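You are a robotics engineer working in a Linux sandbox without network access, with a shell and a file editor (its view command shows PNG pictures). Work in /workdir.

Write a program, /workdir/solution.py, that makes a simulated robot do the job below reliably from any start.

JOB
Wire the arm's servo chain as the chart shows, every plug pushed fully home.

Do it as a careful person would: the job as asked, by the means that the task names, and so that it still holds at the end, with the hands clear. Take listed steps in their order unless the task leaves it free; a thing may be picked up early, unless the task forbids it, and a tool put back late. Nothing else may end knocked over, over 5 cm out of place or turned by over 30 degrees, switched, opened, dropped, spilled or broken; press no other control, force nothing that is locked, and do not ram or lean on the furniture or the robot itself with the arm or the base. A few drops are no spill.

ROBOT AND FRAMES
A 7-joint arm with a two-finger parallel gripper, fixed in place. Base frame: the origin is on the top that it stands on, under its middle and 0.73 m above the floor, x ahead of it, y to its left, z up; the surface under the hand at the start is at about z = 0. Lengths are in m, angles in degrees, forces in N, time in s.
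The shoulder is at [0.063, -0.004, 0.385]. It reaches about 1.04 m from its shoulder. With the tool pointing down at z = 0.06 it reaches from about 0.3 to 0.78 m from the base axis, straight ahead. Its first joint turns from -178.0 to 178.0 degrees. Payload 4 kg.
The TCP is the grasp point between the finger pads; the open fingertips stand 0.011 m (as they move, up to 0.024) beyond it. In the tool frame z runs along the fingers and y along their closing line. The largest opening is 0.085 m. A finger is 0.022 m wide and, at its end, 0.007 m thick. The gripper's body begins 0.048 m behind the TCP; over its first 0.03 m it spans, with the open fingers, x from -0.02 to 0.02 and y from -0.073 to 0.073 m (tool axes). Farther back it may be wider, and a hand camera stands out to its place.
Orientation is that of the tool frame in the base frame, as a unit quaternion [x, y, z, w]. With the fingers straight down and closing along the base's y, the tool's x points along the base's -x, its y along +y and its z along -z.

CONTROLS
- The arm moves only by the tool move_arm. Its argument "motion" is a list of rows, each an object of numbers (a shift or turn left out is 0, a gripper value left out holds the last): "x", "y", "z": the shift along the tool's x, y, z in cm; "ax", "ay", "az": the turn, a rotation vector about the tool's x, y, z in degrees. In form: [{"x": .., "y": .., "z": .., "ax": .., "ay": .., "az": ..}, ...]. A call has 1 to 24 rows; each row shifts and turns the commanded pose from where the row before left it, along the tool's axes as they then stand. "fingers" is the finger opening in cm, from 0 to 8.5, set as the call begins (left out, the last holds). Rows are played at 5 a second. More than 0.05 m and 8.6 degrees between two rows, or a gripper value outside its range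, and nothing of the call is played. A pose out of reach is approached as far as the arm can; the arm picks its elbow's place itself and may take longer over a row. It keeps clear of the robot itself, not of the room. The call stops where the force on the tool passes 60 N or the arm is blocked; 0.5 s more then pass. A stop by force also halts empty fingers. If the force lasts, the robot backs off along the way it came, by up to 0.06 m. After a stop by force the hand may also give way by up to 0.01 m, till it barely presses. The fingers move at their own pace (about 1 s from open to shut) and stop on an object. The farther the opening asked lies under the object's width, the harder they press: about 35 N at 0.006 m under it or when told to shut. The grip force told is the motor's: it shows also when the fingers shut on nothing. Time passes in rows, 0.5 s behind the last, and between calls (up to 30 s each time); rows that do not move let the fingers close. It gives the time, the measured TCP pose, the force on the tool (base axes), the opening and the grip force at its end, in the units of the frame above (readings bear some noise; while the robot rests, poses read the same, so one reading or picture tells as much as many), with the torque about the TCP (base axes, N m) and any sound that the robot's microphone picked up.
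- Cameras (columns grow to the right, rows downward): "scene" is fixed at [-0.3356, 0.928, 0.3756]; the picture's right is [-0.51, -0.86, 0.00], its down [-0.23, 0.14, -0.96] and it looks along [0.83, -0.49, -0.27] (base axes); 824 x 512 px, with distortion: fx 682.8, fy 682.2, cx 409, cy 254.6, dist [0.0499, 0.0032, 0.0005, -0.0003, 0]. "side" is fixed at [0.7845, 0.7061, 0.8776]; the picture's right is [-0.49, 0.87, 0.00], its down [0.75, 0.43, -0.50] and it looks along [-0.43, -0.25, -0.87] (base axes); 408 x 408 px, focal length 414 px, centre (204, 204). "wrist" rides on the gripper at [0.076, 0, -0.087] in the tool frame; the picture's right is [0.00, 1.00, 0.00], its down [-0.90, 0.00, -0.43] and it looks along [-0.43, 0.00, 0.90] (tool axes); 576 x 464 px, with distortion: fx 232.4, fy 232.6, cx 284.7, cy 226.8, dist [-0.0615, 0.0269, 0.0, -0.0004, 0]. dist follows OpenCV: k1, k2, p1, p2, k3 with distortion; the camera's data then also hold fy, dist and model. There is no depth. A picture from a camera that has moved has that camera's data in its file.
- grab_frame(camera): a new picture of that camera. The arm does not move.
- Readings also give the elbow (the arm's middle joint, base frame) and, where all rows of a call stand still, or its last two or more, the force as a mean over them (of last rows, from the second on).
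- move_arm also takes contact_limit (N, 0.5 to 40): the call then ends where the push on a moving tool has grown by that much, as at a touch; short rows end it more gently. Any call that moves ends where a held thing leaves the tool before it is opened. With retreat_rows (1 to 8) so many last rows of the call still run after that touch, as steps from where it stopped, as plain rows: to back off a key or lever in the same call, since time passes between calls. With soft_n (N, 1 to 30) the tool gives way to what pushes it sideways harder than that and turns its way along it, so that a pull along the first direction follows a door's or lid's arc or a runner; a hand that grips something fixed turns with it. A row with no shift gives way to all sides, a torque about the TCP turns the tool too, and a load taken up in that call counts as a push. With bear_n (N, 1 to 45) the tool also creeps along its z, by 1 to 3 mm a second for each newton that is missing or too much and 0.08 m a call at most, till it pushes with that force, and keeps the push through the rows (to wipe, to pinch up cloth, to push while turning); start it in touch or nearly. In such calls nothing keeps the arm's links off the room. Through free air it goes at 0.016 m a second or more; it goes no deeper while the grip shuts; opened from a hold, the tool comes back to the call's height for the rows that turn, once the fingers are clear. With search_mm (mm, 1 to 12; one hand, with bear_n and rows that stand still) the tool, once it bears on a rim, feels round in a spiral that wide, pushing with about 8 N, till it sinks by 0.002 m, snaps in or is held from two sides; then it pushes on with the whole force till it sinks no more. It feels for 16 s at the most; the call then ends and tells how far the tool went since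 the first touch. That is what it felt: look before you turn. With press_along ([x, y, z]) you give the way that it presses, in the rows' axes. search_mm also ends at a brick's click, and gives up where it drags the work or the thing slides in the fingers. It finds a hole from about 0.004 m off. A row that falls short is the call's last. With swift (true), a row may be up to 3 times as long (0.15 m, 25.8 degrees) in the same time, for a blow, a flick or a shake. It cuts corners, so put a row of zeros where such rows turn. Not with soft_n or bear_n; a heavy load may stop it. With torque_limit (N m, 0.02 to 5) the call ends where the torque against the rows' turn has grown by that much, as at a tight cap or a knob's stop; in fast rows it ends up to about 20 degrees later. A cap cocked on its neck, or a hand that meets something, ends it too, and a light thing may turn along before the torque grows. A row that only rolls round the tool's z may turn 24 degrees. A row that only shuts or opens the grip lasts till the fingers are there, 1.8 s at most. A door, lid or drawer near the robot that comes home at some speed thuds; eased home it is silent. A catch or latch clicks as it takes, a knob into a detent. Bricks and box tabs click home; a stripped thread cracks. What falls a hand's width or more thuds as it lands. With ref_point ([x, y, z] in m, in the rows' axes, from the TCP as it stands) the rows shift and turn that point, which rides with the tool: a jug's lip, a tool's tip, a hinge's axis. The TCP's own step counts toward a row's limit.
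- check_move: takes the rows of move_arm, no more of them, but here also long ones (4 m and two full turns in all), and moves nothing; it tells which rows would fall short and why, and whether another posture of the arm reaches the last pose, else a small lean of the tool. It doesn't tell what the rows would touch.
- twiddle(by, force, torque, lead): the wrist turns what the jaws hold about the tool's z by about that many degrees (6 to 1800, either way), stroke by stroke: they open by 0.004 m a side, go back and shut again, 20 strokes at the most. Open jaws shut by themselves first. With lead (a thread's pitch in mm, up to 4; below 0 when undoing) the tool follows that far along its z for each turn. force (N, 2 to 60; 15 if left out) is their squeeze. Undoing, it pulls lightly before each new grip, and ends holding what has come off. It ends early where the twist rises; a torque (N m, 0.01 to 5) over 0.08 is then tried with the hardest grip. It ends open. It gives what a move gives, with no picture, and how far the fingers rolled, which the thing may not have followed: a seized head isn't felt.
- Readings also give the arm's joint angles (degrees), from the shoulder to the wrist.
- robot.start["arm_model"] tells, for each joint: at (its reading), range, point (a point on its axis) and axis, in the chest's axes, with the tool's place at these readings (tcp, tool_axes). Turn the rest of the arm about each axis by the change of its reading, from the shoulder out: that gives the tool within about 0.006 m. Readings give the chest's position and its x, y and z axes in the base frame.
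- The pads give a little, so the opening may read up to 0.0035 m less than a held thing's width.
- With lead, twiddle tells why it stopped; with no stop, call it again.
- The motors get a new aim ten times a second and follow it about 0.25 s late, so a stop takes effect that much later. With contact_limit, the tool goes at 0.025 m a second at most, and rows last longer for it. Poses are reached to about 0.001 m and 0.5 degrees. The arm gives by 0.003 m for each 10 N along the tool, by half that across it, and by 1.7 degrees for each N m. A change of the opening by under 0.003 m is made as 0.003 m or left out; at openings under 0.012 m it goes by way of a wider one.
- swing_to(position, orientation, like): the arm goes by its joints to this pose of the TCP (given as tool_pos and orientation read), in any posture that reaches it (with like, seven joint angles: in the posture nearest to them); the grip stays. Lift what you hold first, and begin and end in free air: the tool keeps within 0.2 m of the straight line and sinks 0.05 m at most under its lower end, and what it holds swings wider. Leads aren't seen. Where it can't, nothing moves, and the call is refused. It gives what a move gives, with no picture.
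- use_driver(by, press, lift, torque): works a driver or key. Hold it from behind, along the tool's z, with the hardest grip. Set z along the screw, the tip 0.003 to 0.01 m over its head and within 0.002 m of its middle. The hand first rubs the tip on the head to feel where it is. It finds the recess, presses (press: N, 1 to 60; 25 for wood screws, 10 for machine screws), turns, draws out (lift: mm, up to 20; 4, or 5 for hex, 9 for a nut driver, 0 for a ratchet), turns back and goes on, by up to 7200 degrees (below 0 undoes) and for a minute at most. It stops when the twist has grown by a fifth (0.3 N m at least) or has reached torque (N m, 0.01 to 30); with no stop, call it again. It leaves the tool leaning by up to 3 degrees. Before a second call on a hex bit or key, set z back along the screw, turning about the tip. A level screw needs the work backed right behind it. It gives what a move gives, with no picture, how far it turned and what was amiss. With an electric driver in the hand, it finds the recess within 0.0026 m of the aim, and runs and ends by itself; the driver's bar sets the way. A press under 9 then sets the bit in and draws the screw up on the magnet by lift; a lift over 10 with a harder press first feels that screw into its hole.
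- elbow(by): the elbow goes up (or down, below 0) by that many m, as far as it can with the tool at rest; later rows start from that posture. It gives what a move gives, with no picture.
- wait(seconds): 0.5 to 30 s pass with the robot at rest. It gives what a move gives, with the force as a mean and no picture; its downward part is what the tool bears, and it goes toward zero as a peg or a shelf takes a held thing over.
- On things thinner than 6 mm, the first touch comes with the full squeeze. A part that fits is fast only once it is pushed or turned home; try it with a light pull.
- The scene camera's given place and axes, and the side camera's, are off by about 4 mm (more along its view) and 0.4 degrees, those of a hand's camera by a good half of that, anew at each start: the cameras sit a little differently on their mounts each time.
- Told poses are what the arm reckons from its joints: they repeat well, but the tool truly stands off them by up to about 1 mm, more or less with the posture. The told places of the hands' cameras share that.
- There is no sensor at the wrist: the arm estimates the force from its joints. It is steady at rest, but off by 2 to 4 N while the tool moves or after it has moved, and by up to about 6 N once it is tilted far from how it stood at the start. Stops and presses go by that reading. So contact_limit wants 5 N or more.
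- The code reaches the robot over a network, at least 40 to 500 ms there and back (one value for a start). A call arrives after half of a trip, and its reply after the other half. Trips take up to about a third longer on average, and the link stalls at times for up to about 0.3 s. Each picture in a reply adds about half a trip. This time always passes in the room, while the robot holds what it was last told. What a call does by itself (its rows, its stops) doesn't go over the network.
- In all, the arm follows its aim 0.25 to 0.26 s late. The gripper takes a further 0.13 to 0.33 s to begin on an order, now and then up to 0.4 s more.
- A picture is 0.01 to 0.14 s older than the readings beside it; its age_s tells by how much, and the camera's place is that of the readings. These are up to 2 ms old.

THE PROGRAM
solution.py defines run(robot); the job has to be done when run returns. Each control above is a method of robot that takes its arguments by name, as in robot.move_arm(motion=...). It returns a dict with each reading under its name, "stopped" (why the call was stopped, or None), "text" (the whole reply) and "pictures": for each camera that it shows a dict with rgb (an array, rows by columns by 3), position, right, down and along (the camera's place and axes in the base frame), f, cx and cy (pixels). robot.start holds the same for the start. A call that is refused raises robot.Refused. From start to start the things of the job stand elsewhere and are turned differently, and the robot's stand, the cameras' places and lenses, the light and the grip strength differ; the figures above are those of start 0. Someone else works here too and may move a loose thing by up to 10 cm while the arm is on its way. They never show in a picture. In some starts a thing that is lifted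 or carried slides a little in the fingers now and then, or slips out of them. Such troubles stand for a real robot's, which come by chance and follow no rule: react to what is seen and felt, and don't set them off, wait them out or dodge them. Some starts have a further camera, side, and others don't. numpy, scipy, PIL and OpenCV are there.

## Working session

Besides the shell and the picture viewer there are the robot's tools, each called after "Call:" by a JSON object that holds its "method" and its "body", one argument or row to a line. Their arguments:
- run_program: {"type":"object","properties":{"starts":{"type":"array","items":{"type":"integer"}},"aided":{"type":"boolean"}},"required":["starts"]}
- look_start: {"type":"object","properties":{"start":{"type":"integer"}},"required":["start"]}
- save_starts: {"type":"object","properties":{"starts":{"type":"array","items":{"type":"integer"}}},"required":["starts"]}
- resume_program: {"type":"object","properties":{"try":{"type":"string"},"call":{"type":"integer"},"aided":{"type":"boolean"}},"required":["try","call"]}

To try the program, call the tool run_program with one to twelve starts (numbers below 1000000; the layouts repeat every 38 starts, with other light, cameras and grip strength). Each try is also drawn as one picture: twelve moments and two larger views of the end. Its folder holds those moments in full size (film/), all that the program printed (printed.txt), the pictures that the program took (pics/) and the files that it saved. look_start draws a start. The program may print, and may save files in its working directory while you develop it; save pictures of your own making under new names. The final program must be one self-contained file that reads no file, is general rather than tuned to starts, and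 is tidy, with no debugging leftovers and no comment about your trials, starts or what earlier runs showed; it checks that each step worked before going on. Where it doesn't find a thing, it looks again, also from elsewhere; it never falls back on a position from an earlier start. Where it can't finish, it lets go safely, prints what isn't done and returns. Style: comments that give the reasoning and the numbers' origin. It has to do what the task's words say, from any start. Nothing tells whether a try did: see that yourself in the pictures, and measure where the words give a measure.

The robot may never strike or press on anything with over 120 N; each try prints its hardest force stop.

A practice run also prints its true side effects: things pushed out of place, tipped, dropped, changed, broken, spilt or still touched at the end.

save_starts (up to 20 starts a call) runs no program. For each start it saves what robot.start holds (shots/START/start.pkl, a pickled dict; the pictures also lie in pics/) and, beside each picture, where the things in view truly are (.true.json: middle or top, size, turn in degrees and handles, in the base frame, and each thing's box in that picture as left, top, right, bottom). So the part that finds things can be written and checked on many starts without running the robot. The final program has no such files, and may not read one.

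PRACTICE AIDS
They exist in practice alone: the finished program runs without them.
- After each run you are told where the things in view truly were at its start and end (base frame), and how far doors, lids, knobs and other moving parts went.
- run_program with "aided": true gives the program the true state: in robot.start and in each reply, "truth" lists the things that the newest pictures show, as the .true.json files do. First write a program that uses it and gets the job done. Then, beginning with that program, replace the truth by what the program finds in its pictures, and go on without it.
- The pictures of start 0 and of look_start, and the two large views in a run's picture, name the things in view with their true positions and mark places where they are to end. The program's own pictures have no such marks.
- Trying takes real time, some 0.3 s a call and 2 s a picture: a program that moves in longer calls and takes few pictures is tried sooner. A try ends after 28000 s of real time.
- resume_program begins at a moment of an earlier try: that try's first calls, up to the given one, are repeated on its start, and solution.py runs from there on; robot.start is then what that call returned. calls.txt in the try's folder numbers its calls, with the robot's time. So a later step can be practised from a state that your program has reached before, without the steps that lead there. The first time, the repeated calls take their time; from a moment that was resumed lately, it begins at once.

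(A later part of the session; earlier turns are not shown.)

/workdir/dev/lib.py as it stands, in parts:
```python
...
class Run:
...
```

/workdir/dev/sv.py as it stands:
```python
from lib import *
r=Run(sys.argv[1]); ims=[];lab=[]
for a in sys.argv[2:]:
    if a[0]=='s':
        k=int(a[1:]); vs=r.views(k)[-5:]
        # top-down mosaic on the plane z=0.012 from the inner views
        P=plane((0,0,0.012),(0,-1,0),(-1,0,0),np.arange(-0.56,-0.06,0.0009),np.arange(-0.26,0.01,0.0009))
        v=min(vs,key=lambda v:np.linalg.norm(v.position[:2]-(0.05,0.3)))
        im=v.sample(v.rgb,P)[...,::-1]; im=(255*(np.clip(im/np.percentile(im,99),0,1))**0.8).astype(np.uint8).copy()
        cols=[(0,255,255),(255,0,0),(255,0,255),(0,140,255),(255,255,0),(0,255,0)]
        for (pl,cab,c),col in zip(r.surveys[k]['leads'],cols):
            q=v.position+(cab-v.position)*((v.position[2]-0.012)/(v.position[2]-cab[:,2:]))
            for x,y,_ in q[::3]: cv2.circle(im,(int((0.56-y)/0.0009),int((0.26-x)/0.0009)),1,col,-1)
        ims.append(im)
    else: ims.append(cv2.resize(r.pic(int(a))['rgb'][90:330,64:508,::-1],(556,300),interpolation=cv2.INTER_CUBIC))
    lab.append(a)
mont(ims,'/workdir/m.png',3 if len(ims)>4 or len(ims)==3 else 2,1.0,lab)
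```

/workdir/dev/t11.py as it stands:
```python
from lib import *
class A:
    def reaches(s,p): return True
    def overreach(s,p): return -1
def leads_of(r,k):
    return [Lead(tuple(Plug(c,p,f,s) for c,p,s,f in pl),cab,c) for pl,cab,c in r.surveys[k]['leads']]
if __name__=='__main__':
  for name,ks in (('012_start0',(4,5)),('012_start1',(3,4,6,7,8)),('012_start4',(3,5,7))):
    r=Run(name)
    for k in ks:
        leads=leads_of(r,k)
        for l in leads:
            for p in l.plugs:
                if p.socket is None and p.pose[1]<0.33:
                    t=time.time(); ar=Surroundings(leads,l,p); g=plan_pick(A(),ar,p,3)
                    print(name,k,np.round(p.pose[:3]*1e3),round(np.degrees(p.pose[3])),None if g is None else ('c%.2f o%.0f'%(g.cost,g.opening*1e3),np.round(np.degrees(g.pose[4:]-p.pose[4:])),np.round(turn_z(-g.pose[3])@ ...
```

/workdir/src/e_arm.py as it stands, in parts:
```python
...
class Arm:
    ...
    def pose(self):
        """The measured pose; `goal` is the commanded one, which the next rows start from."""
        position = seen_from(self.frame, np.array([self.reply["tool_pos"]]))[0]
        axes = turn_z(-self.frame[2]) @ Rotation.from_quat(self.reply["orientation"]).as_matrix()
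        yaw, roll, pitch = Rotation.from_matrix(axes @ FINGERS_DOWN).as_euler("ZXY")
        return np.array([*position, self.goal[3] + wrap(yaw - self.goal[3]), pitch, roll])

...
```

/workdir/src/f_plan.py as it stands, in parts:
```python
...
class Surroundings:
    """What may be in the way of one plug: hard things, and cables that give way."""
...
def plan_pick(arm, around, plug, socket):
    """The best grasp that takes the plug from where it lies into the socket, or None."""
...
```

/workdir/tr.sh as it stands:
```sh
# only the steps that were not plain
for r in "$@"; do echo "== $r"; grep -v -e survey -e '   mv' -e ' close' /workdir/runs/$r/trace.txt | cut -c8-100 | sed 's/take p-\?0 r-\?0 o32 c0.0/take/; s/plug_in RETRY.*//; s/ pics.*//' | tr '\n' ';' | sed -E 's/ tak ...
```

Call:
{"method": "run_program", "body": {
  "starts": [31,32,29,12,16,15,21,8,34,28,6,9],
  "aided": true
}}

```text
start 31: the program ran to its end; ended at 1214 s after 564 calls; force stops 0; side effects: none; picture: runs/026_start31/film.png
truly, at the start (base frame, m): power lead middle [0.618, 0.088, 0.002]; power plug middle [0.532, 0.028, 0.008], turned 112.0 degrees; power plug middle [0.514, 0.072, 0.008], turned 112.0 degrees; bus lead middle [0.518, 0.128, 0.003]; bus plug middle [0.423, 0.086, 0.008], turned 100.0 degrees; bus plug middle [0.407, 0.132, 0.008], turned 96.0 degrees; bus lead middle [0.533, 0.191, 0.004]; bus plug middle [0.429, 0.205, 0.008], turned 70.0 degrees; bus plug middle [0.438, 0.239, 0.008], turned 75.0 degrees; bus lead middle [0.548, 0.338, 0.003]; bus plug middle [0.441, 0.352, 0.008], turned 69.0 degrees; bus plug middle [0.458, 0.397, 0.008], turned 69.0 degrees; bus lead middle [0.549, 0.507, 0.003]; bus plug middle [0.448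, 0.471, 0.008], turned 97.0 degrees; bus plug middle [0.442, 0.519, 0.008], turned 97.0 degrees; target cube middle [0.545, -0.19, 0.016], turned 78.0 degrees
truly, at the end (base frame, m): power lead middle [0.428, 0.047, 0.021]; power plug middle [0.327, 0.005, 0.042], turned 90.0 degrees; power plug middle [0.328, 0.092, 0.041], turned 88.0 degrees; bus lead middle [0.42, 0.215, 0.024]; bus plug middle [0.326, 0.127, 0.042], turned 90.0 degrees; bus plug middle [0.326, 0.303, 0.042], turned 89.0 degrees; bus lead middle [0.424, 0.269, 0.021]; bus plug middle [0.326, 0.201, 0.041], turned 90.0 degrees; bus plug middle [0.325, 0.337, 0.042], turned 90.0 degrees; bus lead middle [0.42, 0.319, 0.022]; bus plug middle [0.325, 0.235, 0.042], turned 90.0 degrees; bus plug middle [0.326, 0.405, 0.042], turned 89.0 degrees; bus lead middle [0.428, 0.472, 0.023]; bus plug middle [0.325, 0.439, 0.042], turned 90.0 degrees; bus plug middle [0.326, 0.507, 0.042], turned 90.0 degrees; target cube middle [0.281, -0.19, 0.016], turned 105.0 degrees
Looking again: the fingers did not close on the lead alone.
The chain is wired, all plugs home.

start 32: the program ran to its end; ended at 1052 s after 585 calls; force stops 0; side effects: none; picture: runs/026_start32/film.png
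truly, at the start (base frame, m): power lead middle [0.942, -0.063, 0.003]; power plug middle [0.87, -0.14, 0.008], turned 124.0 degrees; power plug middle [0.843, -0.1, 0.008], turned 124.0 degrees; bus lead middle [0.848, 0.084, 0.003]; bus plug middle [0.765, 0.016, 0.008], turned 116.0 degrees; bus plug middle [0.744, 0.059, 0.008], turned 116.0 degrees; bus lead middle [0.749, 0.105, 0.003]; bus plug middle [0.657, 0.049, 0.008], turned 109.0 degrees; bus plug middle [0.642, 0.095, 0.008], turned 109.0 degrees; bus lead middle [0.619, 0.235, 0.003]; bus plug middle [0.56, 0.145, 0.008], turned 134.0 degrees; bus plug middle [0.527, 0.18, 0.008], turned 134.0 degrees; bus lead middle [0.638, 0.334, 0.003]; bus plug middle [0.563, 0.258, 0.008], turned 123.0 degrees; bus plug middle [0.537, 0.298, 0.008], turned 123.0 degrees; board spacer middle [0.371, 0.421, 0.008], turned 45.0 degrees
truly, at the end (base frame, m): power lead middle [0.834, -0.088, 0.023]; power plug middle [0.794, -0.189, 0.042], turned 135.0 degrees; power plug middle [0.731, -0.127, 0.042], turned 135.0 degrees; bus lead middle [0.71, 0.025, 0.024]; bus plug middle [0.706, -0.104, 0.042], turned 135.0 degrees; bus plug middle [0.581, 0.02, 0.042], turned 135.0 degrees; bus lead middle [0.675, 0.066, 0.022]; bus plug middle [0.654, -0.052, 0.042], turned 135.0 degrees; bus plug middle [0.557, 0.044, 0.042], turned 135.0 degrees; bus lead middle [0.637, 0.099, 0.025]; bus plug middle [0.629, -0.028, 0.042], turned 135.0 degrees; bus plug middle [0.509, 0.092, 0.042], turned 135.0 degrees; bus lead middle [0.534, 0.213, 0.023]; bus plug middle [0.485, 0.116, 0.042], turned 135.0 degrees; bus plug middle [0.437, 0.164, 0.042], turned 135.0 degrees; target cube middle [0.899, -0.36, 0.016], turned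 150.0 degrees
Looking again: the plug did not sit right in the fingers.
Looking again: the plug did not sit right in the fingers.
The chain is wired, all plugs home.

start 29: the program ran to its end; ended at 1293 s after 575 calls; force stops 0; side effects: none; picture: runs/026_start29/film.png
truly, at the start (base frame, m): power lead middle [0.537, 0.701, 0.003]; power plug middle [0.571, 0.603, 0.008], turned 180.0 degrees; power plug middle [0.521, 0.595, 0.008], turned -172.0 degrees; bus lead middle [0.526, 0.611, 0.003]; bus plug middle [0.521, 0.503, 0.008], turned 164.0 degrees; bus plug middle [0.475, 0.516, 0.008], turned 165.0 degrees; bus lead middle [0.312, 0.599, 0.003]; bus plug middle [0.339, 0.506, 0.008], turned -160.0 degrees; bus plug middle [0.294, 0.489, 0.008], turned -160.0 degrees; bus lead middle [0.269, 0.664, 0.003]; bus plug middle [0.256, 0.557, 0.008], turned 160.0 degrees; bus plug middle [0.211, 0.573, 0.008], turned 160.0 degrees; bus lead middle [0.164, 0.565, 0.003]; bus plug middle [0.198, 0.463, 0.008], turned -174.0 degrees; bus plug middle [0.151, 0.459, 0.008], turned -174.0 degrees; ballast slug middle [-0.135, 0.495, 0.015], turned 90.0 degrees
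truly, at the end (base frame, m): power lead middle [0.537, 0.552, 0.014]; power plug middle [0.595, 0.428, 0.043], turned -180.0 degrees; power plug middle [0.399, 0.52, 0.008], turned 126.0 degrees; bus lead middle [0.383, 0.52, 0.021]; bus plug middle [0.472, 0.427, 0.041], turned -175.0 degrees; bus plug middle [0.297, 0.426, 0.042], turned 180.0 degrees; bus lead middle [0.345, 0.522, 0.021]; bus plug middle [0.399, 0.426, 0.042], turned -180.0 degrees; bus plug middle [0.263, 0.426, 0.042], turned 180.0 degrees; bus lead middle [0.28, 0.521, 0.023]; bus plug middle [0.365, 0.426, 0.042], turned -180.0 degrees; bus plug middle [0.195, 0.426, 0.042], turned 180.0 degrees; bus lead middle [0.127, 0.528, 0.022]; bus plug middle [0.161, 0.426, 0.042], turned -180.0 degrees; bus plug middle [0.093, 0.426, 0.042], turned -180.0 degrees; wiring chart middle [0.414, 0.226, 0.133], turned 173.0 degrees
Looking again: the plug slipped out of the fingers.
Looking again: a lead was not found.
Looking again: a lead was not found.
Looking again: a lead was not found.
Looking again: a lead was not found.
Looking again: a lead was not found.
Looking again: a lead was not found.
Looking again: a lead was not found.
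Looking again: a lead was not found.
Not done: battery DC to controller DC is not plugged in.

start 12: the program ran to its end; ended at 913 s after 472 calls; force stops 0; side effects: none; picture: runs/026_start12/film.png
truly, at the start (base frame, m): power lead middle [0.569, 0.547, 0.004]; power plug middle [0.559, 0.444, 0.008], turned 162.0 degrees; power plug middle [0.514, 0.456, 0.008], turned 159.0 degrees; bus lead middle [0.521, 0.47, 0.003]; bus plug middle [0.496, 0.365, 0.008], turned 154.0 degrees; bus plug middle [0.453, 0.386, 0.008], turned 154.0 degrees; bus lead middle [0.308, 0.53, 0.003]; bus plug middle [0.312, 0.423, 0.008], turned 169.0 degrees; bus plug middle [0.265, 0.432, 0.008], turned 169.0 degrees; bus lead middle [0.201, 0.493, 0.003]; bus plug middle [0.2, 0.386, 0.008], turned 167.0 degrees; bus plug middle [0.154, 0.397, 0.008], turned 167.0 degrees; bus lead middle [0.111, 0.619, 0.002]; bus plug middle [0.14, 0.516, 0.008], turned -177.0 degrees; bus plug middle [0.092, 0.514, 0.008], turned -177.0 degrees; thumb nut middle [-0.135, 0.535, 0.006], turned 180.0 degrees
truly, at the end (base frame, m): power lead middle [0.551, 0.427, 0.022]; power plug middle [0.595, 0.327, 0.042], turned -180.0 degrees; power plug middle [0.507, 0.327, 0.042], turned 180.0 degrees; bus lead middle [0.384, 0.42, 0.026]; bus plug middle [0.473, 0.326, 0.042], turned -180.0 degrees; bus plug middle [0.297, 0.325, 0.042], turned -180.0 degrees; bus lead middle [0.331, 0.424, 0.022]; bus plug middle [0.399, 0.325, 0.042], turned -180.0 degrees; bus plug middle [0.263, 0.325, 0.042], turned -180.0 degrees; bus lead middle [0.28, 0.421, 0.024]; bus plug middle [0.365, 0.325, 0.042], turned -180.0 degrees; bus plug middle [0.195, 0.325,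 0.042], turned -180.0 degrees; bus lead middle [0.127, 0.428, 0.022]; bus plug middle [0.161, 0.325, 0.042], turned -180.0 degrees; bus plug middle [0.093, 0.326, 0.042], turned 180.0 degrees; wiring chart middle [0.359, 0.12, 0.133], turned 173.0 degrees
The chain is wired, all plugs home.

start 16: the program ran to its end; ended at 787 s after 421 calls; force stops 0; side effects: none; picture: runs/026_start16/film.png
truly, at the start (base frame, m): power lead middle [0.869, -0.054, 0.003]; power plug middle [0.847, -0.158, 0.008], turned 155.0 degrees; power plug middle [0.804, -0.137, 0.008], turned 154.0 degrees; bus lead middle [0.86, 0.029, 0.004]; bus plug middle [0.774, -0.037, 0.008], turned 116.0 degrees; bus plug middle [0.762, -0.007, 0.008], turned 123.0 degrees; bus lead middle [0.792, 0.104, 0.003]; bus plug middle [0.696, 0.056, 0.008], turned 104.0 degrees; bus plug middle [0.684, 0.102, 0.008], turned 104.0 degrees; bus lead middle [0.631, 0.238, 0.003]; bus plug middle [0.6, 0.135, 0.008], turned 150.0 degrees; bus plug middle [0.558, 0.159, 0.008], turned 150.0 degrees; bus lead middle [0.541, 0.363, 0.003]; bus plug middle [0.507, 0.262, 0.008], turned 148.0 degrees; bus plug middle [0.466, 0.287, 0.008], turned 148.0 degrees; wiring chart middle [0.437, -0.171, 0.133], turned 139.0 degrees
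truly, at the end (base frame, m): power lead middle [0.833, -0.088, 0.023]; power plug middle [0.794, -0.189, 0.042], turned 135.0 degrees; power plug middle [0.731, -0.127, 0.042], turned 135.0 degrees; bus lead middle [0.71, 0.025, 0.026]; bus plug middle [0.706, -0.104, 0.042], turned 135.0 degrees; bus plug middle [0.581, 0.02, 0.042], turned 135.0 degrees; bus lead middle [0.675, 0.066, 0.022]; bus plug middle [0.654, -0.052, 0.042], turned 135.0 degrees; bus plug middle [0.557, 0.044, 0.042], turned 135.0 degrees; bus lead middle [0.637, 0.099, 0.024]; bus plug middle [0.629, -0.028, 0.042], turned 135.0 degrees; bus plug middle [0.509, 0.092, 0.042], turned 135.0 degrees; bus lead middle [0.534, 0.213, 0.022]; bus plug middle [0.485, 0.116, 0.042], turned 135.0 degrees; bus plug middle [0.437, 0.164, 0.042], turned 135.0 degrees; target cube middle [0.899, -0.36, 0.016], turned 150.0 degrees
The chain is wired, all plugs home.

start 15: the program ran to its end; ended at 1088 s after 567 calls; force stops 0; side effects: none; picture: runs/026_start15/film.png
truly, at the start (base frame, m): power lead middle [0.603, -0.619, 0.003]; power plug middle [0.515, -0.67, 0.008], turned 104.0 degrees; power plug middle [0.495, -0.627, 0.008], turned 103.0 degrees; bus lead middle [0.603, -0.586, 0.006]; bus plug middle [0.5, -0.543, 0.008], turned 55.0 degrees; bus plug middle [0.534, -0.511, 0.008], turned 63.0 degrees; bus lead middle [0.615, -0.473, 0.003]; bus plug middle [0.51, -0.452, 0.008], turned 66.0 degrees; bus plug middle [0.529, -0.408, 0.008], turned 66.0 degrees; bus lead middle [0.654, -0.295, 0.003]; bus plug middle [0.549, -0.317, 0.008], turned 89.0 degrees; bus plug middle [0.55, -0.269, 0.008], turned 89.0 degrees; bus lead middle [0.58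, -0.239, 0.003]; bus plug middle [0.471, -0.251, 0.008], turned 76.0 degrees; bus plug middle [0.482, -0.204, 0.008], turned 76.0 degrees; wiring chart middle [0.198, -0.415, 0.133], turned 80.0 degrees
truly, at the end (base frame, m): power lead middle [0.528, -0.653, 0.022]; power plug middle [0.427, -0.695, 0.042], turned 90.0 degrees; power plug middle [0.428, -0.607, 0.041], turned 90.0 degrees; bus lead middle [0.52, -0.484, 0.025]; bus plug middle [0.426, -0.573, 0.042], turned 90.0 degrees; bus plug middle [0.425, -0.397, 0.042], turned 90.0 degrees; bus lead middle [0.524, -0.431, 0.022]; bus plug middle [0.426, -0.499, 0.042], turned 90.0 degrees; bus plug middle [0.425, -0.363, 0.042], turned 90.0 degrees; bus lead middle [0.52, -0.383, 0.024]; bus plug middle [0.425, -0.465, 0.042], turned 90.0 degrees; bus plug middle [0.425, -0.295, 0.042], turned 90.0 degrees; bus lead middle [0.527, -0.216, 0.023]; bus plug middle [0.425, -0.261, 0.042], turned 90.0 degrees; bus plug middle [0.425, -0.193, 0.042], turned 90.0 degrees; target cube middle [0.381, -0.89, 0.016], turned 105.0 degrees
Looking again: the fingers did not close on the lead alone.
The chain is wired, all plugs home.

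start 21: the program ran to its end; ended at 837 s after 414 calls; force stops 0; side effects: none; picture: runs/026_start21/film.png
truly, at the start (base frame, m): power lead middle [0.578, 0.056, 0.004]; power plug middle [0.489, -0.003, 0.008], turned 111.0 degrees; power plug middle [0.474, 0.04, 0.008], turned 110.0 degrees; bus lead middle [0.609, 0.117, 0.004]; bus plug middle [0.505, 0.127, 0.008], turned 71.0 degrees; bus plug middle [0.514, 0.173, 0.008], turned 72.0 degrees; bus lead middle [0.577, 0.262, 0.003]; bus plug middle [0.47, 0.261, 0.008], turned 77.0 degrees; bus plug middle [0.48, 0.308, 0.008], turned 77.0 degrees; bus lead middle [0.588, 0.49, 0.003]; bus plug middle [0.517, 0.41, 0.008], turned 126.0 degrees; bus plug middle [0.489, 0.449, 0.008], turned 126.0 degrees; bus lead middle [0.595, 0.59, 0.003]; bus plug middle [0.503, 0.534, 0.008], turned 108.0 degrees; bus plug middle [0.488, 0.58, 0.008], turned 108.0 degrees; wiring chart middle [0.208, 0.3, 0.133], turned 91.0 degrees
truly, at the end (base frame, m): power lead middle [0.527, 0.049, 0.022]; power plug middle [0.427, 0.005, 0.042], turned 90.0 degrees; power plug middle [0.427, 0.093, 0.042], turned 90.0 degrees; bus lead middle [0.52, 0.216, 0.025]; bus plug middle [0.425, 0.127, 0.042], turned 90.0 degrees; bus plug middle [0.425, 0.303, 0.042], turned 90.0 degrees; bus lead middle [0.524, 0.269, 0.022]; bus plug middle [0.425, 0.201, 0.042], turned 90.0 degrees; bus plug middle [0.425, 0.337, 0.042], turned 90.0 degrees; bus lead middle [0.521, 0.32, 0.024]; bus plug middle [0.425, 0.235, 0.042], turned 90.0 degrees; bus plug middle [0.425, 0.405, 0.042], turned 90.0 degrees; bus lead middle [0.528, 0.472, 0.023]; bus plug middle [0.425, 0.439, 0.042], turned 90.0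 degrees; bus plug middle [0.425, 0.507, 0.042], turned 90.0 degrees; target cube middle [0.381, -0.19, 0.016], turned 105.0 degrees
The chain is wired, all plugs home.

start 8: the program ran to its end; ended at 877 s after 441 calls; force stops 0; side effects: none; picture: runs/026_start8/film.png
truly, at the start (base frame, m): power lead middle [0.576, 0.021, 0.003]; power plug middle [0.472, 0.007, 0.008], turned 85.0 degrees; power plug middle [0.476, 0.054, 0.008], turned 85.0 degrees; bus lead middle [0.616, 0.16, 0.003]; bus plug middle [0.509, 0.157, 0.008], turned 79.0 degrees; bus plug middle [0.518, 0.204, 0.008], turned 79.0 degrees; bus lead middle [0.608, 0.241, 0.003]; bus plug middle [0.502, 0.262, 0.008], turned 66.0 degrees; bus plug middle [0.522, 0.305, 0.008], turned 66.0 degrees; bus lead middle [0.58, 0.438, 0.004]; bus plug middle [0.502, 0.364, 0.008], turned 120.0 degrees; bus plug middle [0.478, 0.405, 0.008], turned 120.0 degrees; bus lead middle [0.634, 0.488, 0.003]; bus plug middle [0.531, 0.46, 0.008], turned 92.0 degrees; bus plug middle [0.529, 0.508, 0.008], turned 92.0 degrees; wiring chart middle [0.243, 0.184, 0.133], turned 93.0 degrees
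truly, at the end (base frame, m): power lead middle [0.527, 0.048, 0.022]; power plug middle [0.427, 0.005, 0.042], turned 90.0 degrees; power plug middle [0.427, 0.093, 0.042], turned 89.0 degrees; bus lead middle [0.52, 0.214, 0.025]; bus plug middle [0.425, 0.127, 0.042], turned 90.0 degrees; bus plug middle [0.426, 0.303, 0.042], turned 89.0 degrees; bus lead middle [0.524, 0.27, 0.022]; bus plug middle [0.426, 0.201, 0.042], turned 90.0 degrees; bus plug middle [0.425, 0.337, 0.042], turned 90.0 degrees; bus lead middle [0.521, 0.319, 0.024]; bus plug middle [0.425, 0.235, 0.042], turned 90.0 degrees; bus plug middle [0.426, 0.405, 0.042], turned 90.0 degrees; bus lead middle [0.527, 0.467, 0.021]; bus plug middle [0.425, 0.439, 0.042], turned 90.0 degrees; bus plug middle [0.425, 0.507, 0.042], turned 90.0 degrees; wiring chart middle [0.243, 0.184, 0.133], turned 93.0 degrees
Looking again: the cable was caught.
The chain is wired, all plugs home.

start 34: the program ran to its end; ended at 1185 s after 566 calls; force stops 0; side effects: none; picture: runs/026_start34/film.png
truly, at the start (base frame, m): power lead middle [0.646, -0.036, 0.003]; power plug middle [0.545, -0.008, 0.008], turned 61.0 degrees; power plug middle [0.568, 0.035, 0.008], turned 61.0 degrees; bus lead middle [0.634, 0.195, 0.003]; bus plug middle [0.552, 0.125, 0.008], turned 118.0 degrees; bus plug middle [0.53, 0.168, 0.008], turned 118.0 degrees; bus lead middle [0.574, 0.3, 0.003]; bus plug middle [0.468, 0.281, 0.008], turned 87.0 degrees; bus plug middle [0.471, 0.329, 0.008], turned 87.0 degrees; bus lead middle [0.574, 0.467, 0.004]; bus plug middle [0.484, 0.404, 0.008], turned 112.0 degrees; bus plug middle [0.47, 0.45, 0.008], turned 113.0 degrees; bus lead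 middle [0.622, 0.535, 0.004]; bus plug middle [0.522, 0.516, 0.008], turned 82.0 degrees; bus plug middle [0.514, 0.552, 0.008], turned 96.0 degrees; wiring chart middle [0.22, 0.322, 0.133], turned 93.0 degrees
truly, at the end (base frame, m): power lead middle [0.527, 0.049, 0.022]; power plug middle [0.427, 0.005, 0.042], turned 90.0 degrees; power plug middle [0.427, 0.093, 0.042], turned 89.0 degrees; bus lead middle [0.52, 0.215, 0.024]; bus plug middle [0.425, 0.127, 0.042], turned 90.0 degrees; bus plug middle [0.426, 0.303, 0.042], turned 90.0 degrees; bus lead middle [0.524, 0.268, 0.022]; bus plug middle [0.426, 0.201, 0.042], turned 90.0 degrees; bus plug middle [0.425, 0.337, 0.042], turned 90.0 degrees; bus lead middle [0.519, 0.321, 0.022]; bus plug middle [0.425, 0.235, 0.042], turned 90.0 degrees; bus plug middle [0.425, 0.405, 0.042], turned 90.0 degrees; bus lead middle [0.527, 0.477, 0.022]; bus plug middle [0.426, 0.439, 0.042], turned 90.0 degrees; bus plug middle [0.425, 0.507, 0.042], turned 90.0 degrees; target cube middle [0.381, -0.19, 0.016], turned 105.0 degrees
Looking again: the fingers did not close on the lead alone.
Looking again: the fingers did not close on the lead alone.
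The chain is wired, all plugs home.

start 28: the program ran to its end; ended at 1099 s after 558 calls; force stops 0; side effects: none; picture: runs/026_start28/film.png
truly, at the start (base frame, m): power lead middle [0.886, -0.06, 0.003]; power plug middle [0.857, -0.162, 0.008], turned 151.0 degrees; power plug middle [0.815, -0.139, 0.008], turned 151.0 degrees; bus lead middle [0.796, 0.028, 0.003]; bus plug middle [0.746, -0.067, 0.008], turned 139.0 degrees; bus plug middle [0.709, -0.036, 0.008], turned 139.0 degrees; bus lead middle [0.721, 0.137, 0.003]; bus plug middle [0.708, 0.031, 0.008], turned 160.0 degrees; bus plug middle [0.663, 0.047, 0.008], turned 160.0 degrees; bus lead middle [0.61, 0.236, 0.003]; bus plug middle [0.594, 0.129, 0.008], turned 159.0 degrees; bus plug middle [0.549, 0.147, 0.008], turned 159.0 degrees; bus lead middle [0.601, 0.337, 0.003]; bus plug middle [0.545, 0.245, 0.008], turned 136.0 degrees; bus plug middle [0.511, 0.278, 0.008], turned 136.0 degrees; wiring chart middle [0.481, -0.186, 0.133], turned 132.0 degrees
truly, at the end (base frame, m): power lead middle [0.836, -0.09, 0.022]; power plug middle [0.794, -0.19, 0.042], turned 135.0 degrees; power plug middle [0.733, -0.127, 0.041], turned 134.0 degrees; bus lead middle [0.71, 0.026, 0.024]; bus plug middle [0.706, -0.103, 0.041], turned 137.0 degrees; bus plug middle [0.582, 0.02, 0.042], turned 135.0 degrees; bus lead middle [0.675, 0.066, 0.022]; bus plug middle [0.654, -0.052, 0.042], turned 135.0 degrees; bus plug middle [0.558, 0.044, 0.042], turned 135.0 degrees; bus lead middle [0.638, 0.099, 0.024]; bus plug middle [0.63, -0.028, 0.042], turned 135.0 degrees; bus plug middle [0.51, 0.092, 0.042], turned 134.0 degrees; bus lead middle [0.534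, 0.212, 0.022]; bus plug middle [0.486, 0.116, 0.042], turned 135.0 degrees; bus plug middle [0.438, 0.164, 0.042], turned 135.0 degrees; control board middle [0.279, 0.293, 0.005], turned 138.0 degrees
Looking again: the fingers did not close on the lead alone.
Looking again: the fingers did not close on the lead alone.
Looking again: the fingers did not close on the lead alone.
Looking again: the fingers did not close on the lead alone.
Looking again: the fingers did not close on the lead alone.
The chain is wired, all plugs home.

start 6: the program ran to its end; ended at 949 s after 415 calls; force stops 0; side effects: none; picture: runs/026_start6/film.png
truly, at the start (base frame, m): power lead middle [0.627, 0.515, 0.003]; power plug middle [0.646, 0.411, 0.008], turned 178.0 degrees; power plug middle [0.598, 0.413, 0.008], turned 178.0 degrees; bus lead middle [0.465, 0.505, 0.003]; bus plug middle [0.457, 0.398, 0.008], turned 163.0 degrees; bus plug middle [0.411, 0.413, 0.008], turned 163.0 degrees; bus lead middle [0.322, 0.479, 0.003]; bus plug middle [0.358, 0.378, 0.008], turned -173.0 degrees; bus plug middle [0.31, 0.373, 0.008], turned -173.0 degrees; bus lead middle [0.203, 0.516, 0.003]; bus plug middle [0.246, 0.418, 0.008], turned -169.0 degrees; bus plug middle [0.199, 0.409, 0.008], turned -169.0 degrees; bus lead middle [0.128, 0.572, 0.003]; bus plug middle [0.152, 0.467, 0.008], turned -180.0 degrees; bus plug middle [0.104, 0.467, 0.008], turned -180.0 degrees; board spacer middle [-0.135, 0.46, 0.008], turned 90.0 degrees
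truly, at the end (base frame, m): power lead middle [0.55, 0.427, 0.022]; power plug middle [0.595, 0.327, 0.042], turned -180.0 degrees; power plug middle [0.507, 0.327, 0.042], turned 180.0 degrees; bus lead middle [0.384, 0.421, 0.025]; bus plug middle [0.473, 0.326, 0.042], turned -180.0 degrees; bus plug middle [0.297, 0.326, 0.042], turned 180.0 degrees; bus lead middle [0.331, 0.424, 0.022]; bus plug middle [0.399, 0.326, 0.042], turned -180.0 degrees; bus plug middle [0.263, 0.326, 0.042], turned -180.0 degrees; bus lead middle [0.28, 0.421, 0.024]; bus plug middle [0.365, 0.326, 0.042], turned -180.0 degrees; bus plug middle [0.195, 0.326, 0.042], turned 180.0 degrees; bus lead middle [0.126, 0.428, 0.022]; bus plug middle [0.161, 0.326, 0.042], turned -180.0 degrees; bus plug middle [0.093, 0.325, 0.042], turned -180.0 degrees; target cube middle [0.79, 0.281, 0.016], turned -165.0 degrees
The chain is wired, all plugs home.

start 9: the program ran to its end; ended at 844 s after 414 calls; force stops 0; side effects: none; picture: runs/026_start9/film.png
truly, at the start (base frame, m): power lead middle [0.6, 0.594, 0.003]; power plug middle [0.61, 0.488, 0.008], turned 172.0 degrees; power plug middle [0.563, 0.495, 0.008], turned 172.0 degrees; bus lead middle [0.475, 0.516, 0.003]; bus plug middle [0.485, 0.409, 0.008], turned 173.0 degrees; bus plug middle [0.438, 0.415, 0.008], turned 173.0 degrees; bus lead middle [0.382, 0.507, 0.003]; bus plug middle [0.368, 0.4, 0.008], turned 159.0 degrees; bus plug middle [0.323, 0.417, 0.008], turned 160.0 degrees; bus lead middle [0.15, 0.536, 0.003]; bus plug middle [0.199, 0.441, 0.008], turned -166.0 degrees; bus plug middle [0.153, 0.429, 0.008], turned -166.0 degrees; bus lead middle [-0.013, 0.516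, 0.003]; bus plug middle [0.067, 0.444, 0.008], turned -145.0 degrees; bus plug middle [0.027, 0.417, 0.008], turned -145.0 degrees; ballast slug middle [-0.135, 0.395, 0.015], turned 90.0 degrees
truly, at the end (base frame, m): power lead middle [0.551, 0.427, 0.021]; power plug middle [0.595, 0.327, 0.042], turned 180.0 degrees; power plug middle [0.507, 0.328, 0.041], turned -180.0 degrees; bus lead middle [0.385, 0.42, 0.025]; bus plug middle [0.473, 0.326, 0.042], turned -180.0 degrees; bus plug middle [0.297, 0.326, 0.042], turned 179.0 degrees; bus lead middle [0.331, 0.424, 0.022]; bus plug middle [0.399, 0.326, 0.042], turned 180.0 degrees; bus plug middle [0.263, 0.325, 0.042], turned 180.0 degrees; bus lead middle [0.281, 0.421, 0.024]; bus plug middle [0.365, 0.325, 0.042], turned -180.0 degrees; bus plug middle [0.195, 0.326, 0.042], turned 180.0 degrees; bus lead middle [0.127, 0.428, 0.022]; bus plug middle [0.161, 0.325, 0.042], turned -180.0 degrees; bus plug middle [0.093, 0.325, 0.042], turned 180.0 degrees; wiring chart middle [0.367, 0.1, 0.133], turned -171.0 degrees
The chain is wired, all plugs home.
```

```bash
cd /workdir; sh tr.sh $(ls runs | grep ^026)
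```

```text
== 026_start12
 re1;
3<-(110 283 8|-11); take p0 r0 o32 c-0.0 w15.9; pre#18 [-5 -0 20]; home; re1;
6<-(112 330 8|-57); take p0 r0 o32 c-0.0 w15.9; pre#31 [-5 -1 21]; home; re1;
4<-(73 393 8|-12); take p0 r0 o32 c-0.0 w15.9; pre#44 [-6 -0 21]; home; re1;
7<-(79 435 8|-57); take w15.9; pre#57 [-6 -1 22]; home; re1;
9<-(159 542 8|-76); take p0 r0 o32 c-0.0 w15.9; pre#78 [-6 -0 21]; home;
0<-(130 36 8|-16); take p0 r0 o32 c-0.0 w15.9; pre#86 [-4 -1 21]; home;
1<-(131 98 8|-54); take p0 r0 o32 c-0.0 w15.9; pre#94 [-5 -0 21]; home;
5<-(74 140 8|-25); take p0 r0 o32 c-0.0 w15.9; pre#102 [-6 -1 20]; home;
2<-(47 110 8|45); take p12 r0 o22 c0.5 w15.9; pre#110 [-6 -1 23]; home;
== 026_start15

6<-(116 286 8|-25); take p0 r0 o32 c-0.0 w16.1; pre#13 [-6 0 22]; home;
4<-(137 378 8|-1); take p0 r0 o32 c-0.0 w16.1; pre#29 [-7 -0 21]; home;
7<-(137 426 8|-7); take p0 r0 o32 c0.7 w16.3; pre#37 [-17 0 21]; blocked13; SQ-0.4; sq#38 [-16 0 22]; home;
8<-(58 446 8|-6); take p0 r0 o32 c-0.0 w16.1; pre#46 [-7 -0 21]; home;
9<-(53 500 8|-29); take p0 r0 o32 c-0.0 w16.1; pre#54 [-8 -0 21]; home;
1<-(81 68 8|14); take p-6 r-8 o32 c0.5 w16.1; pre#62 [-5 -1 21]; home;
0<-(66 -1 8|29); take p-15 r-15 o43 c1.3 w16.8; shifted to (32.0 42.5 180.4|4 -15 -15);
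0<-(49 25 8|15); take p0 r-15 o20 c1.0 w2.8; shifted to (70.6 75.7 185.1|18 -0 -15);
0<-(53 30 8|16); take p0 r-15 o20 c1.0 w2.8; shifted to (78.5 80.2 184.9|12 -0 -15);
0<-(51 35 8|14); take p0 r-15 o20 c1.0 w2.8; shifted to (72.8 85.1 185.0|18 0 -15);
2<-(75 158 8|41); take p0 r0 o32 c-0.0 w16.1; pre#106 [-5 0 21]; home;
0<-(50 36 8|19); take p0 r-15 o20 c1.0 w2.8; shifted to (70.2 89.0 185.2|19 0 -15);
0<-(63 33 8|29); take p15 r-15 o32 c0.9 w16.8; shifted to (91.0 96.3 180.3|30 15 -15);
0<-(68 31 8|34); take p6 r-15 o26 c2.2 w16.8; pre#128 [-4 -1 24]; stuck3; home; !stop5;
== 026_start16

6<-(142 282 8|-31); take p0 r0 o32 c-0.0 w16.0; pre#13 [-6 -1 21]; home;
4<-(107 368 8|16); take p0 r0 o32 c-0.0 w16.0; pre#29 [-7 0 21]; home;
7<-(84 408 8|-52); take p0 r0 o32 c-0.0 w16.0; pre#37 [-6 0 21]; home;
9<-(102 571 8|-52); take p0 r0 o32 c-0.0 w16.0; pre#53 [-6 0 21]; home;
1<-(57 29 8|21); take p0 r-8 o32 c0.4 w16.8; pre#61 [-5 -0 21]; home;
0<-(72 -15 8|34); take p6 r-15 o26 c1.7 w17.6; pre#69 [-6 -0 24]; stuck5; home;
2<-(92 124 8|54); take p0 r0 o32 c-0.0 w16.0; pre#85 [-6 0 21]; home;
== 026_start21

3<-(57 256 8|-13); take p0 r0 o32 c-0.0 w16.0; pre#13 [-6 1 20]; home;
6<-(65 302 8|-29); take p0 r0 o32 c-0.0 w16.0; pre#21 [-6 -1 21]; home;
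7<-(65 431 8|-52); take p0 r0 o32 c-0.0 w16.0; pre#37 [-6 1 21]; home;
8<-(89 531 8|18); take p0 r0 o32 c-0.0 w16.0; pre#45 [-6 -0 22]; home;
9<-(65 571 8|-39); take p0 r0 o32 c-0.0 w16.0; pre#53 [-6 -1 21]; home;
1<-(60 35 8|21); take p0 r0 o32 c-0.0 w16.0; pre#61 [-6 0 22]; home;
2<-(90 61 11|57); take p-14 r4 o32 c0.0 w16.3; pre#85 [-6 -0 22]; home;
== 026_start28

6<-(89 261 8|25); take p0 r0 o32 c-0.0 w16.0; pre#13 [-7 -0 21]; home;
3<-(106 218 8|49); take p0 r0 o32 c-0.0 w16.0; pre#21 [-6 -0 21]; home;
4<-(99 368 8|24); take p0 r0 o32 c-0.0 w16.0; pre#29 [-7 0 21]; home;
7<-(69 403 8|-47); take p0 r0 o32 c-0.0 w16.0; pre#37 [-7 0 21]; home;
2<-(62 124 8|42); take p0 r0 o32 c-0.0 w16.0; pre#53 [-5 -0 21]; home;
8<-(146 484 8|1); take p0 r0 o32 c-0.0 w16.0; pre#61 [-6 -0 21 y0 t96]; stuck4; stuck4; stuck3; stuck4; home; afreshed;
9<-(124 545 8|-60); take p0 r0 o32 c-0.0 w16.0; pre#69 [-7 -0 21]; home;
1<-(64 21 8|17); take p-6 r-8 o32 c0.5 w16.8; pre#77 [-4 1 21]; blocked17; SQ-0.4; sq#78 [-5 0 22]; blocked18; blocked17; home; !stop3; !stop3;
0<-(76 -24 8|34); take p-15 r-15 o43 c1.3 w17.2; shifted to (38.6 17.2 180.5|9 -15 -15);
0<-(60 30 8|26); take p0 r-8 o26 c0.5 w16.8; pre#93 [-5 0 21]; home; !stop2; take p0 r0 o26 c0.3 w16.0; stuck-2; AGAIN2 g0.0; !stop4; !stop4; !stop3; !stop2;
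== 026_start29

9<-(45 445 8|5); take p0 r0 o32 c-0.0 w15.9; pre#13 [-6 -0 21]; home;
8<-(49 398 8|22); take p0 r0 o32 c-0.0 w15.9; pre#21 [-6 1 20]; home;
3<-(93 257 8|20); take p0 r0 o32 c-0.0 w15.9; pre#29 [-5 -0 21]; home;
6<-(72 301 8|-22); take p0 r0 o32 c-0.0 w15.9; pre#37 [-7 -0 21]; home;
4<-(144 338 8|-20); take p0 r0 o32 c-0.0 w15.9; pre#45 [-5 -0 20]; home;
7<-(150 383 8|-72); take p0 r0 o32 c-0.0 w15.9; pre#53 [-7 -0 21]; home;
5<-(103 118 8|-15); take p0 r0 o32 c-0.0 w15.9; pre#61 [-6 0 21]; home;
2<-(82 72 8|43); take p0 r0 o32 c-0.0 w15.9; pre#69 [-5 -0 21]; home;
1<-(112 176 8|-10); take p0 r0 o32 c0.8 w15.9 e40,-0,0; !stop5;;
0<-(183 23 8|49); take p0 r-15 o26 c1.2 w17.0; pre#84 [-5 -0 24]; home; re2L4;next_move RETRY a lead was not found; re2L4;next_move RETRY a lead was not found; re2L4;next_move RETRY a lead was not found; re2L4;next_move RETRY a lead was not found; re2L4;next_move RETRY a lead was not found; re2L4;next_move RETRY a lead was not f
== 026_start31

8<-(135 467 8|7); take p0 r0 o32 c-0.0 w16.0; pre#13 [-8 0 20]; home;
9<-(91 547 8|-45); take p0 r0 o43 c0.5 w16.0; shifted to (92.9 544.7 190.1|-20 -0 -0);
9<-(72 532 8|-35); take p0 r0 o43 c0.5 w16.0; shifted to (74.4 530.1 190.1|-10 -0 0);
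9<-(70 528 8|-32); take p0 r0 o43 c0.5 w16.0; shifted to (73.1 526.5 190.1|-7 -0 0);
9<-(66 524 8|-30); take p0 r0 o43 c0.5 w16.0; shifted to (68.9 522.5 190.1|-5 0 0);
9<-(63 519 8|-27); take p0 r0 o43 c0.5 w16.0; shifted to (65.2 517.9 190.2|-2 0 0);
9<-(58 514 8|-24); take p0 r0 o20 c0.5 w2.8; shifted to (90.9 498.8 190.0|-24 -0 -0);
9<-(54 509 8|-21); take p0 r0 o32 c-0.0 w16.0; pre#63 [-9 -0 22]; home;
7<-(145 392 8|-21); take p0 r0 o32 c-0.0 w16.0; pre#71 [-8 1 21]; home;
4<-(74 318 8|34); take p0 r0 o32 c-0.0 w16.0; pre#79 [-6 -0 21]; home;
3<-(93 198 8|48); take p0 r0 o32 c-0.0 w16.0; pre#95 [-8 0 21]; home;
5<-(95 127 8|6); take p0 r0 o32 c-0.0 w16.0; pre#103 [-7 1 20]; home;
2<-(101 88 8|65); take p0 r0 o32 c-0.0 w16.0; pre#111 [-6 -0 20]; home;
0<-(218 25 8|21); take p0 r0 o32 c-0.0 w16.0; pre#119 [-6 0 20]; home;
1<-(131 108 8|-63); take p0 r0 o32 c-0.0 w16.0; pre#127 [-6 -0 21]; home; take p0 r0 o26 c0.1 w16.0; stuck2; AGAIN2 g2.0; !stop6;
== 026_start32

3<-(87 264 8|-27); take p0 r0 o32 c-0.0 w16.0; pre#13 [-6 0 21]; home;
5<-(153 228 8|-26); take p0 r0 o32 c0.5 w16.0 e24,0,0; pre#29 [-5 0 21]; home;
2<-(121 161 8|60); take p0 r0 o32 c-0.0 w16.0; pre#37 [-7 1 21]; home;
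4<-(86 402 8|-1); take p0 r0 o32 c-0.0 w16.0; pre#45 [-6 0 20]; home;
7<-(82 440 8|-60); take p0 r0 o32 c-0.0 w16.0; pre#53 [-5 0 21]; blocked12; SQ-0.3; sq#54 [-5 0 20]; home;
1<-(112 27 8|-11); take p-6 r-15 o26 c1.7 w16.8; pre#62 [-5 0 24]; stuck3; home;
0<-(89 -21 8|48); take p6 r-15 o26 c1.7 w17.2; pre#70 [-5 -0 25]; stuck5; stuck5; stuck-2; slid-5; !stop2;;
0<-(100 -13 8|53); take p6 r-15 o26 c1.7 w16.8; pre#78 [-7 -0 25]; stuck5; stuck5; stuck4; slid-6; !stop1;;
0<-(110 -4 8|56); take p15 r-15 o32 c0.8 w17.2; shifted to (100.6 57.3 180.4|56 15 -15);
0<-(75 33 8|41); take p0 r-8 o32 c0.4 w16.4; pre#93 [-6 -1 22]; blocked8; SQ-0.4; sq#94 [-5 0 22]; home;
8<-(168 479 8|-12); take p-30 r0 o32 c0.5 w16.0; shifted to (87.7 496.6 170.4|-12 -30 0);
8<-(129 479 8|-15); take p0 r0 o32 c-0.0 w16.0; pre#109 [-6 -0 21]; home;
9<-(155 549 8|-73); take p0 r0 o32 c-0.0 w16.0; pre#117 [-5 1 22]; home;
== 026_start34

1<-(154 29 8|-29); take p0 r0 o32 c-0.0 w16.1; pre#13 [-5 0 21]; home;
0<-(93 -27 8|46); take p0 r0 o32 c-0.0 w16.1; pre#21 [-5 -1 21]; home;
3<-(55 276 8|-3); take p0 r0 o32 c-0.0 w16.1; pre#29 [-5 0 21]; home;
2<-(133 123 8|66); take p0 r0 o32 c-0.0 w16.1; pre#53 [-7 0 21]; home;
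4<-(71 401 8|21); take p0 r0 o32 c-0.0 w16.1; pre#61 [-6 0 21]; home;
7<-(28 453 8|-33); take p12 r0 o22 c1.6 w16.1; pre#69 [-9 0 24]; home;
8<-(72 409 8|-42);
8<-(57 388 11|-31); take p0 r0 o32 c0.3 w16.1; shifted to (59.6 386.5 190.0|-31 0 0);
8<-(87 402 8|-50);
8<-(89 384 13|-40); take p0 r0 o20 c1.1 w3.2; shifted to (165.3 359.6 190.0|54 0 -0);
8<-(107 384 8|-56); take p0 r0 o20 c0.9 w3.2; shifted to (170.2 358.2 190.0|33 0 0);
8<-(132 347 8|37); take p0 r0 o20 c0.6 w2.8; shifted to (170.0 372.7 190.3|41 0 -0);
8<-(148 403 8|39); take p0 r0 o32 c-0.0 w16.1; pre#132 [-7 1 21]; home;
== 026_start6

1<-(99 -4 8|-1); take p0 r0 o32 c-0.0 w15.9; pre#13 [-7 0 20]; home;
9<-(154 492 8|0); take p0 r0 o32 c-0.0 w15.9; pre#29 [-7 -0 20]; home;
8<-(125 425 8|48); take p0 r0 o22 c0.5 w15.9; pre#37 [-7 0 22]; home;
6<-(59 285 8|7); take p0 r0 o32 c-0.0 w15.9; pre#45 [-7 0 21]; home;
3<-(62 238 8|24); take p0 r0 o32 c-0.0 w15.9; pre#53 [-7 0 21]; home;
7<-(86 391 8|-50); take p0 r0 o32 c-0.0 w15.9; pre#69 [-6 0 21]; home;
5<-(99 183 8|-17); take p0 r0 o32 c0.3 w15.9 e4,-7,12; pre#77 [-7 -0 21]; home;
2<-(75 142 8|46); take p0 r0 o32 c-0.0 w15.9; pre#85 [-6 0 22]; home;
== 026_start8

1<-(62 49 8|-4); take p0 r0 o32 c-0.0 w16.0; pre#13 [-6 0 21]; home;
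9<-(69 528 8|-20); take p0 r0 o32 c-0.0 w16.0; pre#37 [-8 0 20]; home;
3<-(90 255 8|-25); take p0 r0 o32 c-0.0 w16.0; pre#45 [-8 0 21]; home;
6<-(105 301 8|-47); take p0 r0 o32 c-0.0 w16.0; pre#53 [-8 0 21]; home;
4<-(88 360 8|28); take p0 r0 o32 c-0.0 w16.0; pre#61 [-6 -0 20]; home;
7<-(71 446 8|-33); take p0 r0 o26 c0.5 w16.0 e0,16,12; pre#69 [-5 -0 21 y-0 t86]; stuck2; home;
5<-(105 198 8|-11); take p0 r0 o32 c0.7 w16.0 e40,-0,0; !stop2;;
2<-(98 151 8|-16); take p0 r0 o32 c-0.0 w16.0; pre#84 [-7 0 22]; home;
5<-(116 216 8|-56); take p0 r0 o32 c0.4 w16.0 e16,0,0; pre#92 [-8 1 21]; home;
== 026_start9

6<-(103 271 8|-20); take p0 r0 o32 c-0.0 w16.1; pre#13 [-7 -1 21]; home;
4<-(127 397 8|15); take p0 r0 o32 c-0.0 w16.1; pre#29 [-5 -0 21]; home;
7<-(104 434 8|-64); take p0 r0 o32 c-0.0 w16.1; pre#37 [-7 -1 20]; home;
5<-(102 157 8|-7); take p0 r0 o32 c-0.0 w16.1; pre#45 [-7 -1 22]; home;
2<-(88 116 8|54); take p0 r0 o32 c-0.0 w16.1; pre#53 [-5 -1 21]; home;
8<-(130 531 8|35); take p0 r0 o32 c-0.0 w16.1; pre#61 [-7 -1 21]; home;
9<-(81 568 8|-44); take p0 r0 o32 c-0.0 w16.1; pre#69 [-7 -0 21]; home;
1<-(181 32 8|-7); take p0 r0 o32 c-0.0 w16.1; pre#77 [-6 -0 21]; home;
```

```bash
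cd /workdir; sed -i 's/o32 c0.0\/take/o32 c-\\?0.0\/take/' tr.sh; grep -E 'survey|close|next' runs/026_start31/trace.txt | cut -c1-90 | head -30; cd dev; python - <<'E'
from t11 import *
r=Run('026_start31')
for k in range(1,8):
    leads=leads_of(r,k); plugs=[p for l in leads for p in l.plugs]
    for l in leads:
        if l.sockets=={8}:
            p=[p for p in l.plugs if p.socket is None][0]
            g=plan_pick(A(),Surroundings(plugs,leads,p),p,9); print(k,p.pose.round(3),None if g is None else g.cost, r.L['pics'][r.surveys[k]['pics'][1]-1]['tool'].round(3))
E
```

```text
  33.9 survey 0 pics 6 11 cpu 9 q3=-18 costs [8, 8, 9, 10, 9] [] gaps 
  33.9 next 8<-(135 467 8|7)
  47.7  close (135.1 467.0 7.5|7 0 0) pics 11
  90.9 survey 1 pics 14 19 cpu 9 q3=-86 costs [7, 7, 8, 8, 9] [[8]] gaps 8:0.0/0.91
  90.9 next 9<-(91 547 8|-45)
 105.9  close (91.1 546.7 7.5|-44 0 0) pics 19
 143.2 survey 2 pics 21 26 cpu 9 q3=-86 costs [7, 8, 8, 9, 9] [[8]] gaps 8:0.0/0.91
 143.2 next 9<-(72 532 8|-35)
 157.8  close (72.4 531.8 7.5|-34 0 0) pics 26
 195.8 survey 3 pics 28 33 cpu 25 q3=-86 costs [8, 7, 8, 8, 9] [[8]] gaps 8:0.0/0.92
 195.8 next 9<-(70 528 8|-32)
 227.2  close (70.6 527.8 7.5|-32 0 0) pics 33
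 265.7 survey 4 pics 35 40 cpu 16 q3=-86 costs [7, 7, 8, 8, 9] [[8]] gaps 8:0.0/0.92
 265.7 next 9<-(66 524 8|-30)
 287.7  close (66.8 523.6 7.5|-30 0 0) pics 40
 325.3 survey 5 pics 42 47 cpu 11 q3=-86 costs [8, 8, 8, 8, 9] [[8]] gaps 8:2.0/0.92
 325.3 next 9<-(63 519 8|-27)
 341.8  close (62.4 519.2 7.5|-27 0 0) pics 47
 380.3 survey 6 pics 49 54 cpu 10 q3=-86 costs [8, 8, 8, 8, 9] [[8]] gaps 8:0.5/0.91
 380.3 next 9<-(58 514 8|-24)
 395.2  close (58.0 513.8 7.5|-24 0 0) pics 54
 431.3 survey 7 pics 56 61 cpu 10 q3=-16 costs [8, 8, 8, 8, 10] [[8]] gaps 8:2.0/0.91
 431.3 next 9<-(54 509 8|-21)
 446.2  close (53.7 508.5 7.5|-21 0 0) pics 61
 487.1 survey 8 pics 64 69 cpu 10 q3=-86 costs [9, 8, 8, 8, 8] [[8, 9]] gaps 8:2.0/0.90 9:
 487.1 next 7<-(145 392 8|-21)
 502.2  close (145.3 391.6 7.5|-21 0 0) pics 69
 551.4 survey 9 pics 72 77 cpu 10 q3=-86 costs [8, 8, 8, 8, 9] [[7], [8, 9]] gaps 8:2.0/0.
 551.4 next 4<-(74 318 8|34)
 566.0  close (74.0 317.5 7.5|34 0 0) pics 77
1 [ 0.091  0.547  0.008 -0.778  0.     0.   ] 5.204170427930421e-16 [-0.009  0.04   0.202 -0.005 -0.168 -0.005]
2 [ 0.072  0.532  0.008 -0.605  0.     0.   ] 5.204170427930421e-16 [-0.008  0.04   0.202  0.001 -0.17  -0.002]
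3 [ 0.07   0.528  0.008 -0.563  0.     0.   ] 5.204170427930421e-16 [-0.008  0.041  0.202 -0.002 -0.17   0.002]
4 [ 0.066  0.524  0.008 -0.53   0.     0.   ] -8.673617379884035e-16 [-0.009  0.041  0.203 -0.003 -0.172 -0.006]
5 [ 0.063  0.519  0.008 -0.472  0.     0.   ] -8.673617379884035e-16 [-0.008  0.041  0.202 -0.001 -0.174 -0.006]
6 [ 0.058  0.514  0.008 -0.425  0.     0.   ] -8.673617379884035e-16 [-0.008  0.041  0.202 -0.001 -0.17  -0.002]
7 [ 0.054  0.509  0.008 -0.359  0.     0.   ] -8.673617379884035e-16 [-0.002  0.044  0.203 -0.001 -0.168 -0.006]
```

```bash
cd /workdir/dev; python sv.py 026_start29 s6 s7 s8 s9 s10 s11; grep -A12 'next 1<-' ../runs/026_start29/trace.txt | cut -c1-150 | head -14
```

```text
 525.3 next 1<-(112 176 8|-10)
 540.3  close (111.7 175.7 7.5|-9 0 0) pics 75
 551.3  take p0 r0 o32 c0.8 w15.9 e40,-0,0
 553.6  !stop5
 553.6    mv (130.0 167.2 28.7|-9 0 -1) at (130.0 167.2 28.7|-9 0 -1) F [-3.1 -1.6  2.9] w 3.3 stopped in row 3: the force on the tool changed by as m
 562.3 plug_in RETRY the plug slipped out of the fingers pics 75 77
 579.4 survey 9 pics 77 82 cpu 11 q3=4 costs [7, 8, 8, 10, 8] [[4, 7], [3, 6], [8, 9], [2, 5]] gaps 9:0.0/0.85 8:2.0/0.88 3:0.5/0.83 6:0.0/0.88 4:0.0/
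 579.4 next 0<-(183 23 8|49)
 596.2  close (182.5 23.0 7.5|49 0 0) pics 82
 604.6  take p0 r-15 o26 c1.2 w17.0
 613.6  pre#84 [-5 -0 24 y0 t90]
 616.9    mv (17.3 -0.5 65.5|-0 -0 0) at (23.9 0.1 66.3|0 -1 -0) F [ 8.5 -0.4  1.8] w 16.3  
 618.1    mv (11.7 -0.5 65.5|0 2 0) at (21.9 0.5 66.0|0 0 -1) F [13.2 -2.9 -2. ] w 16.3  
```

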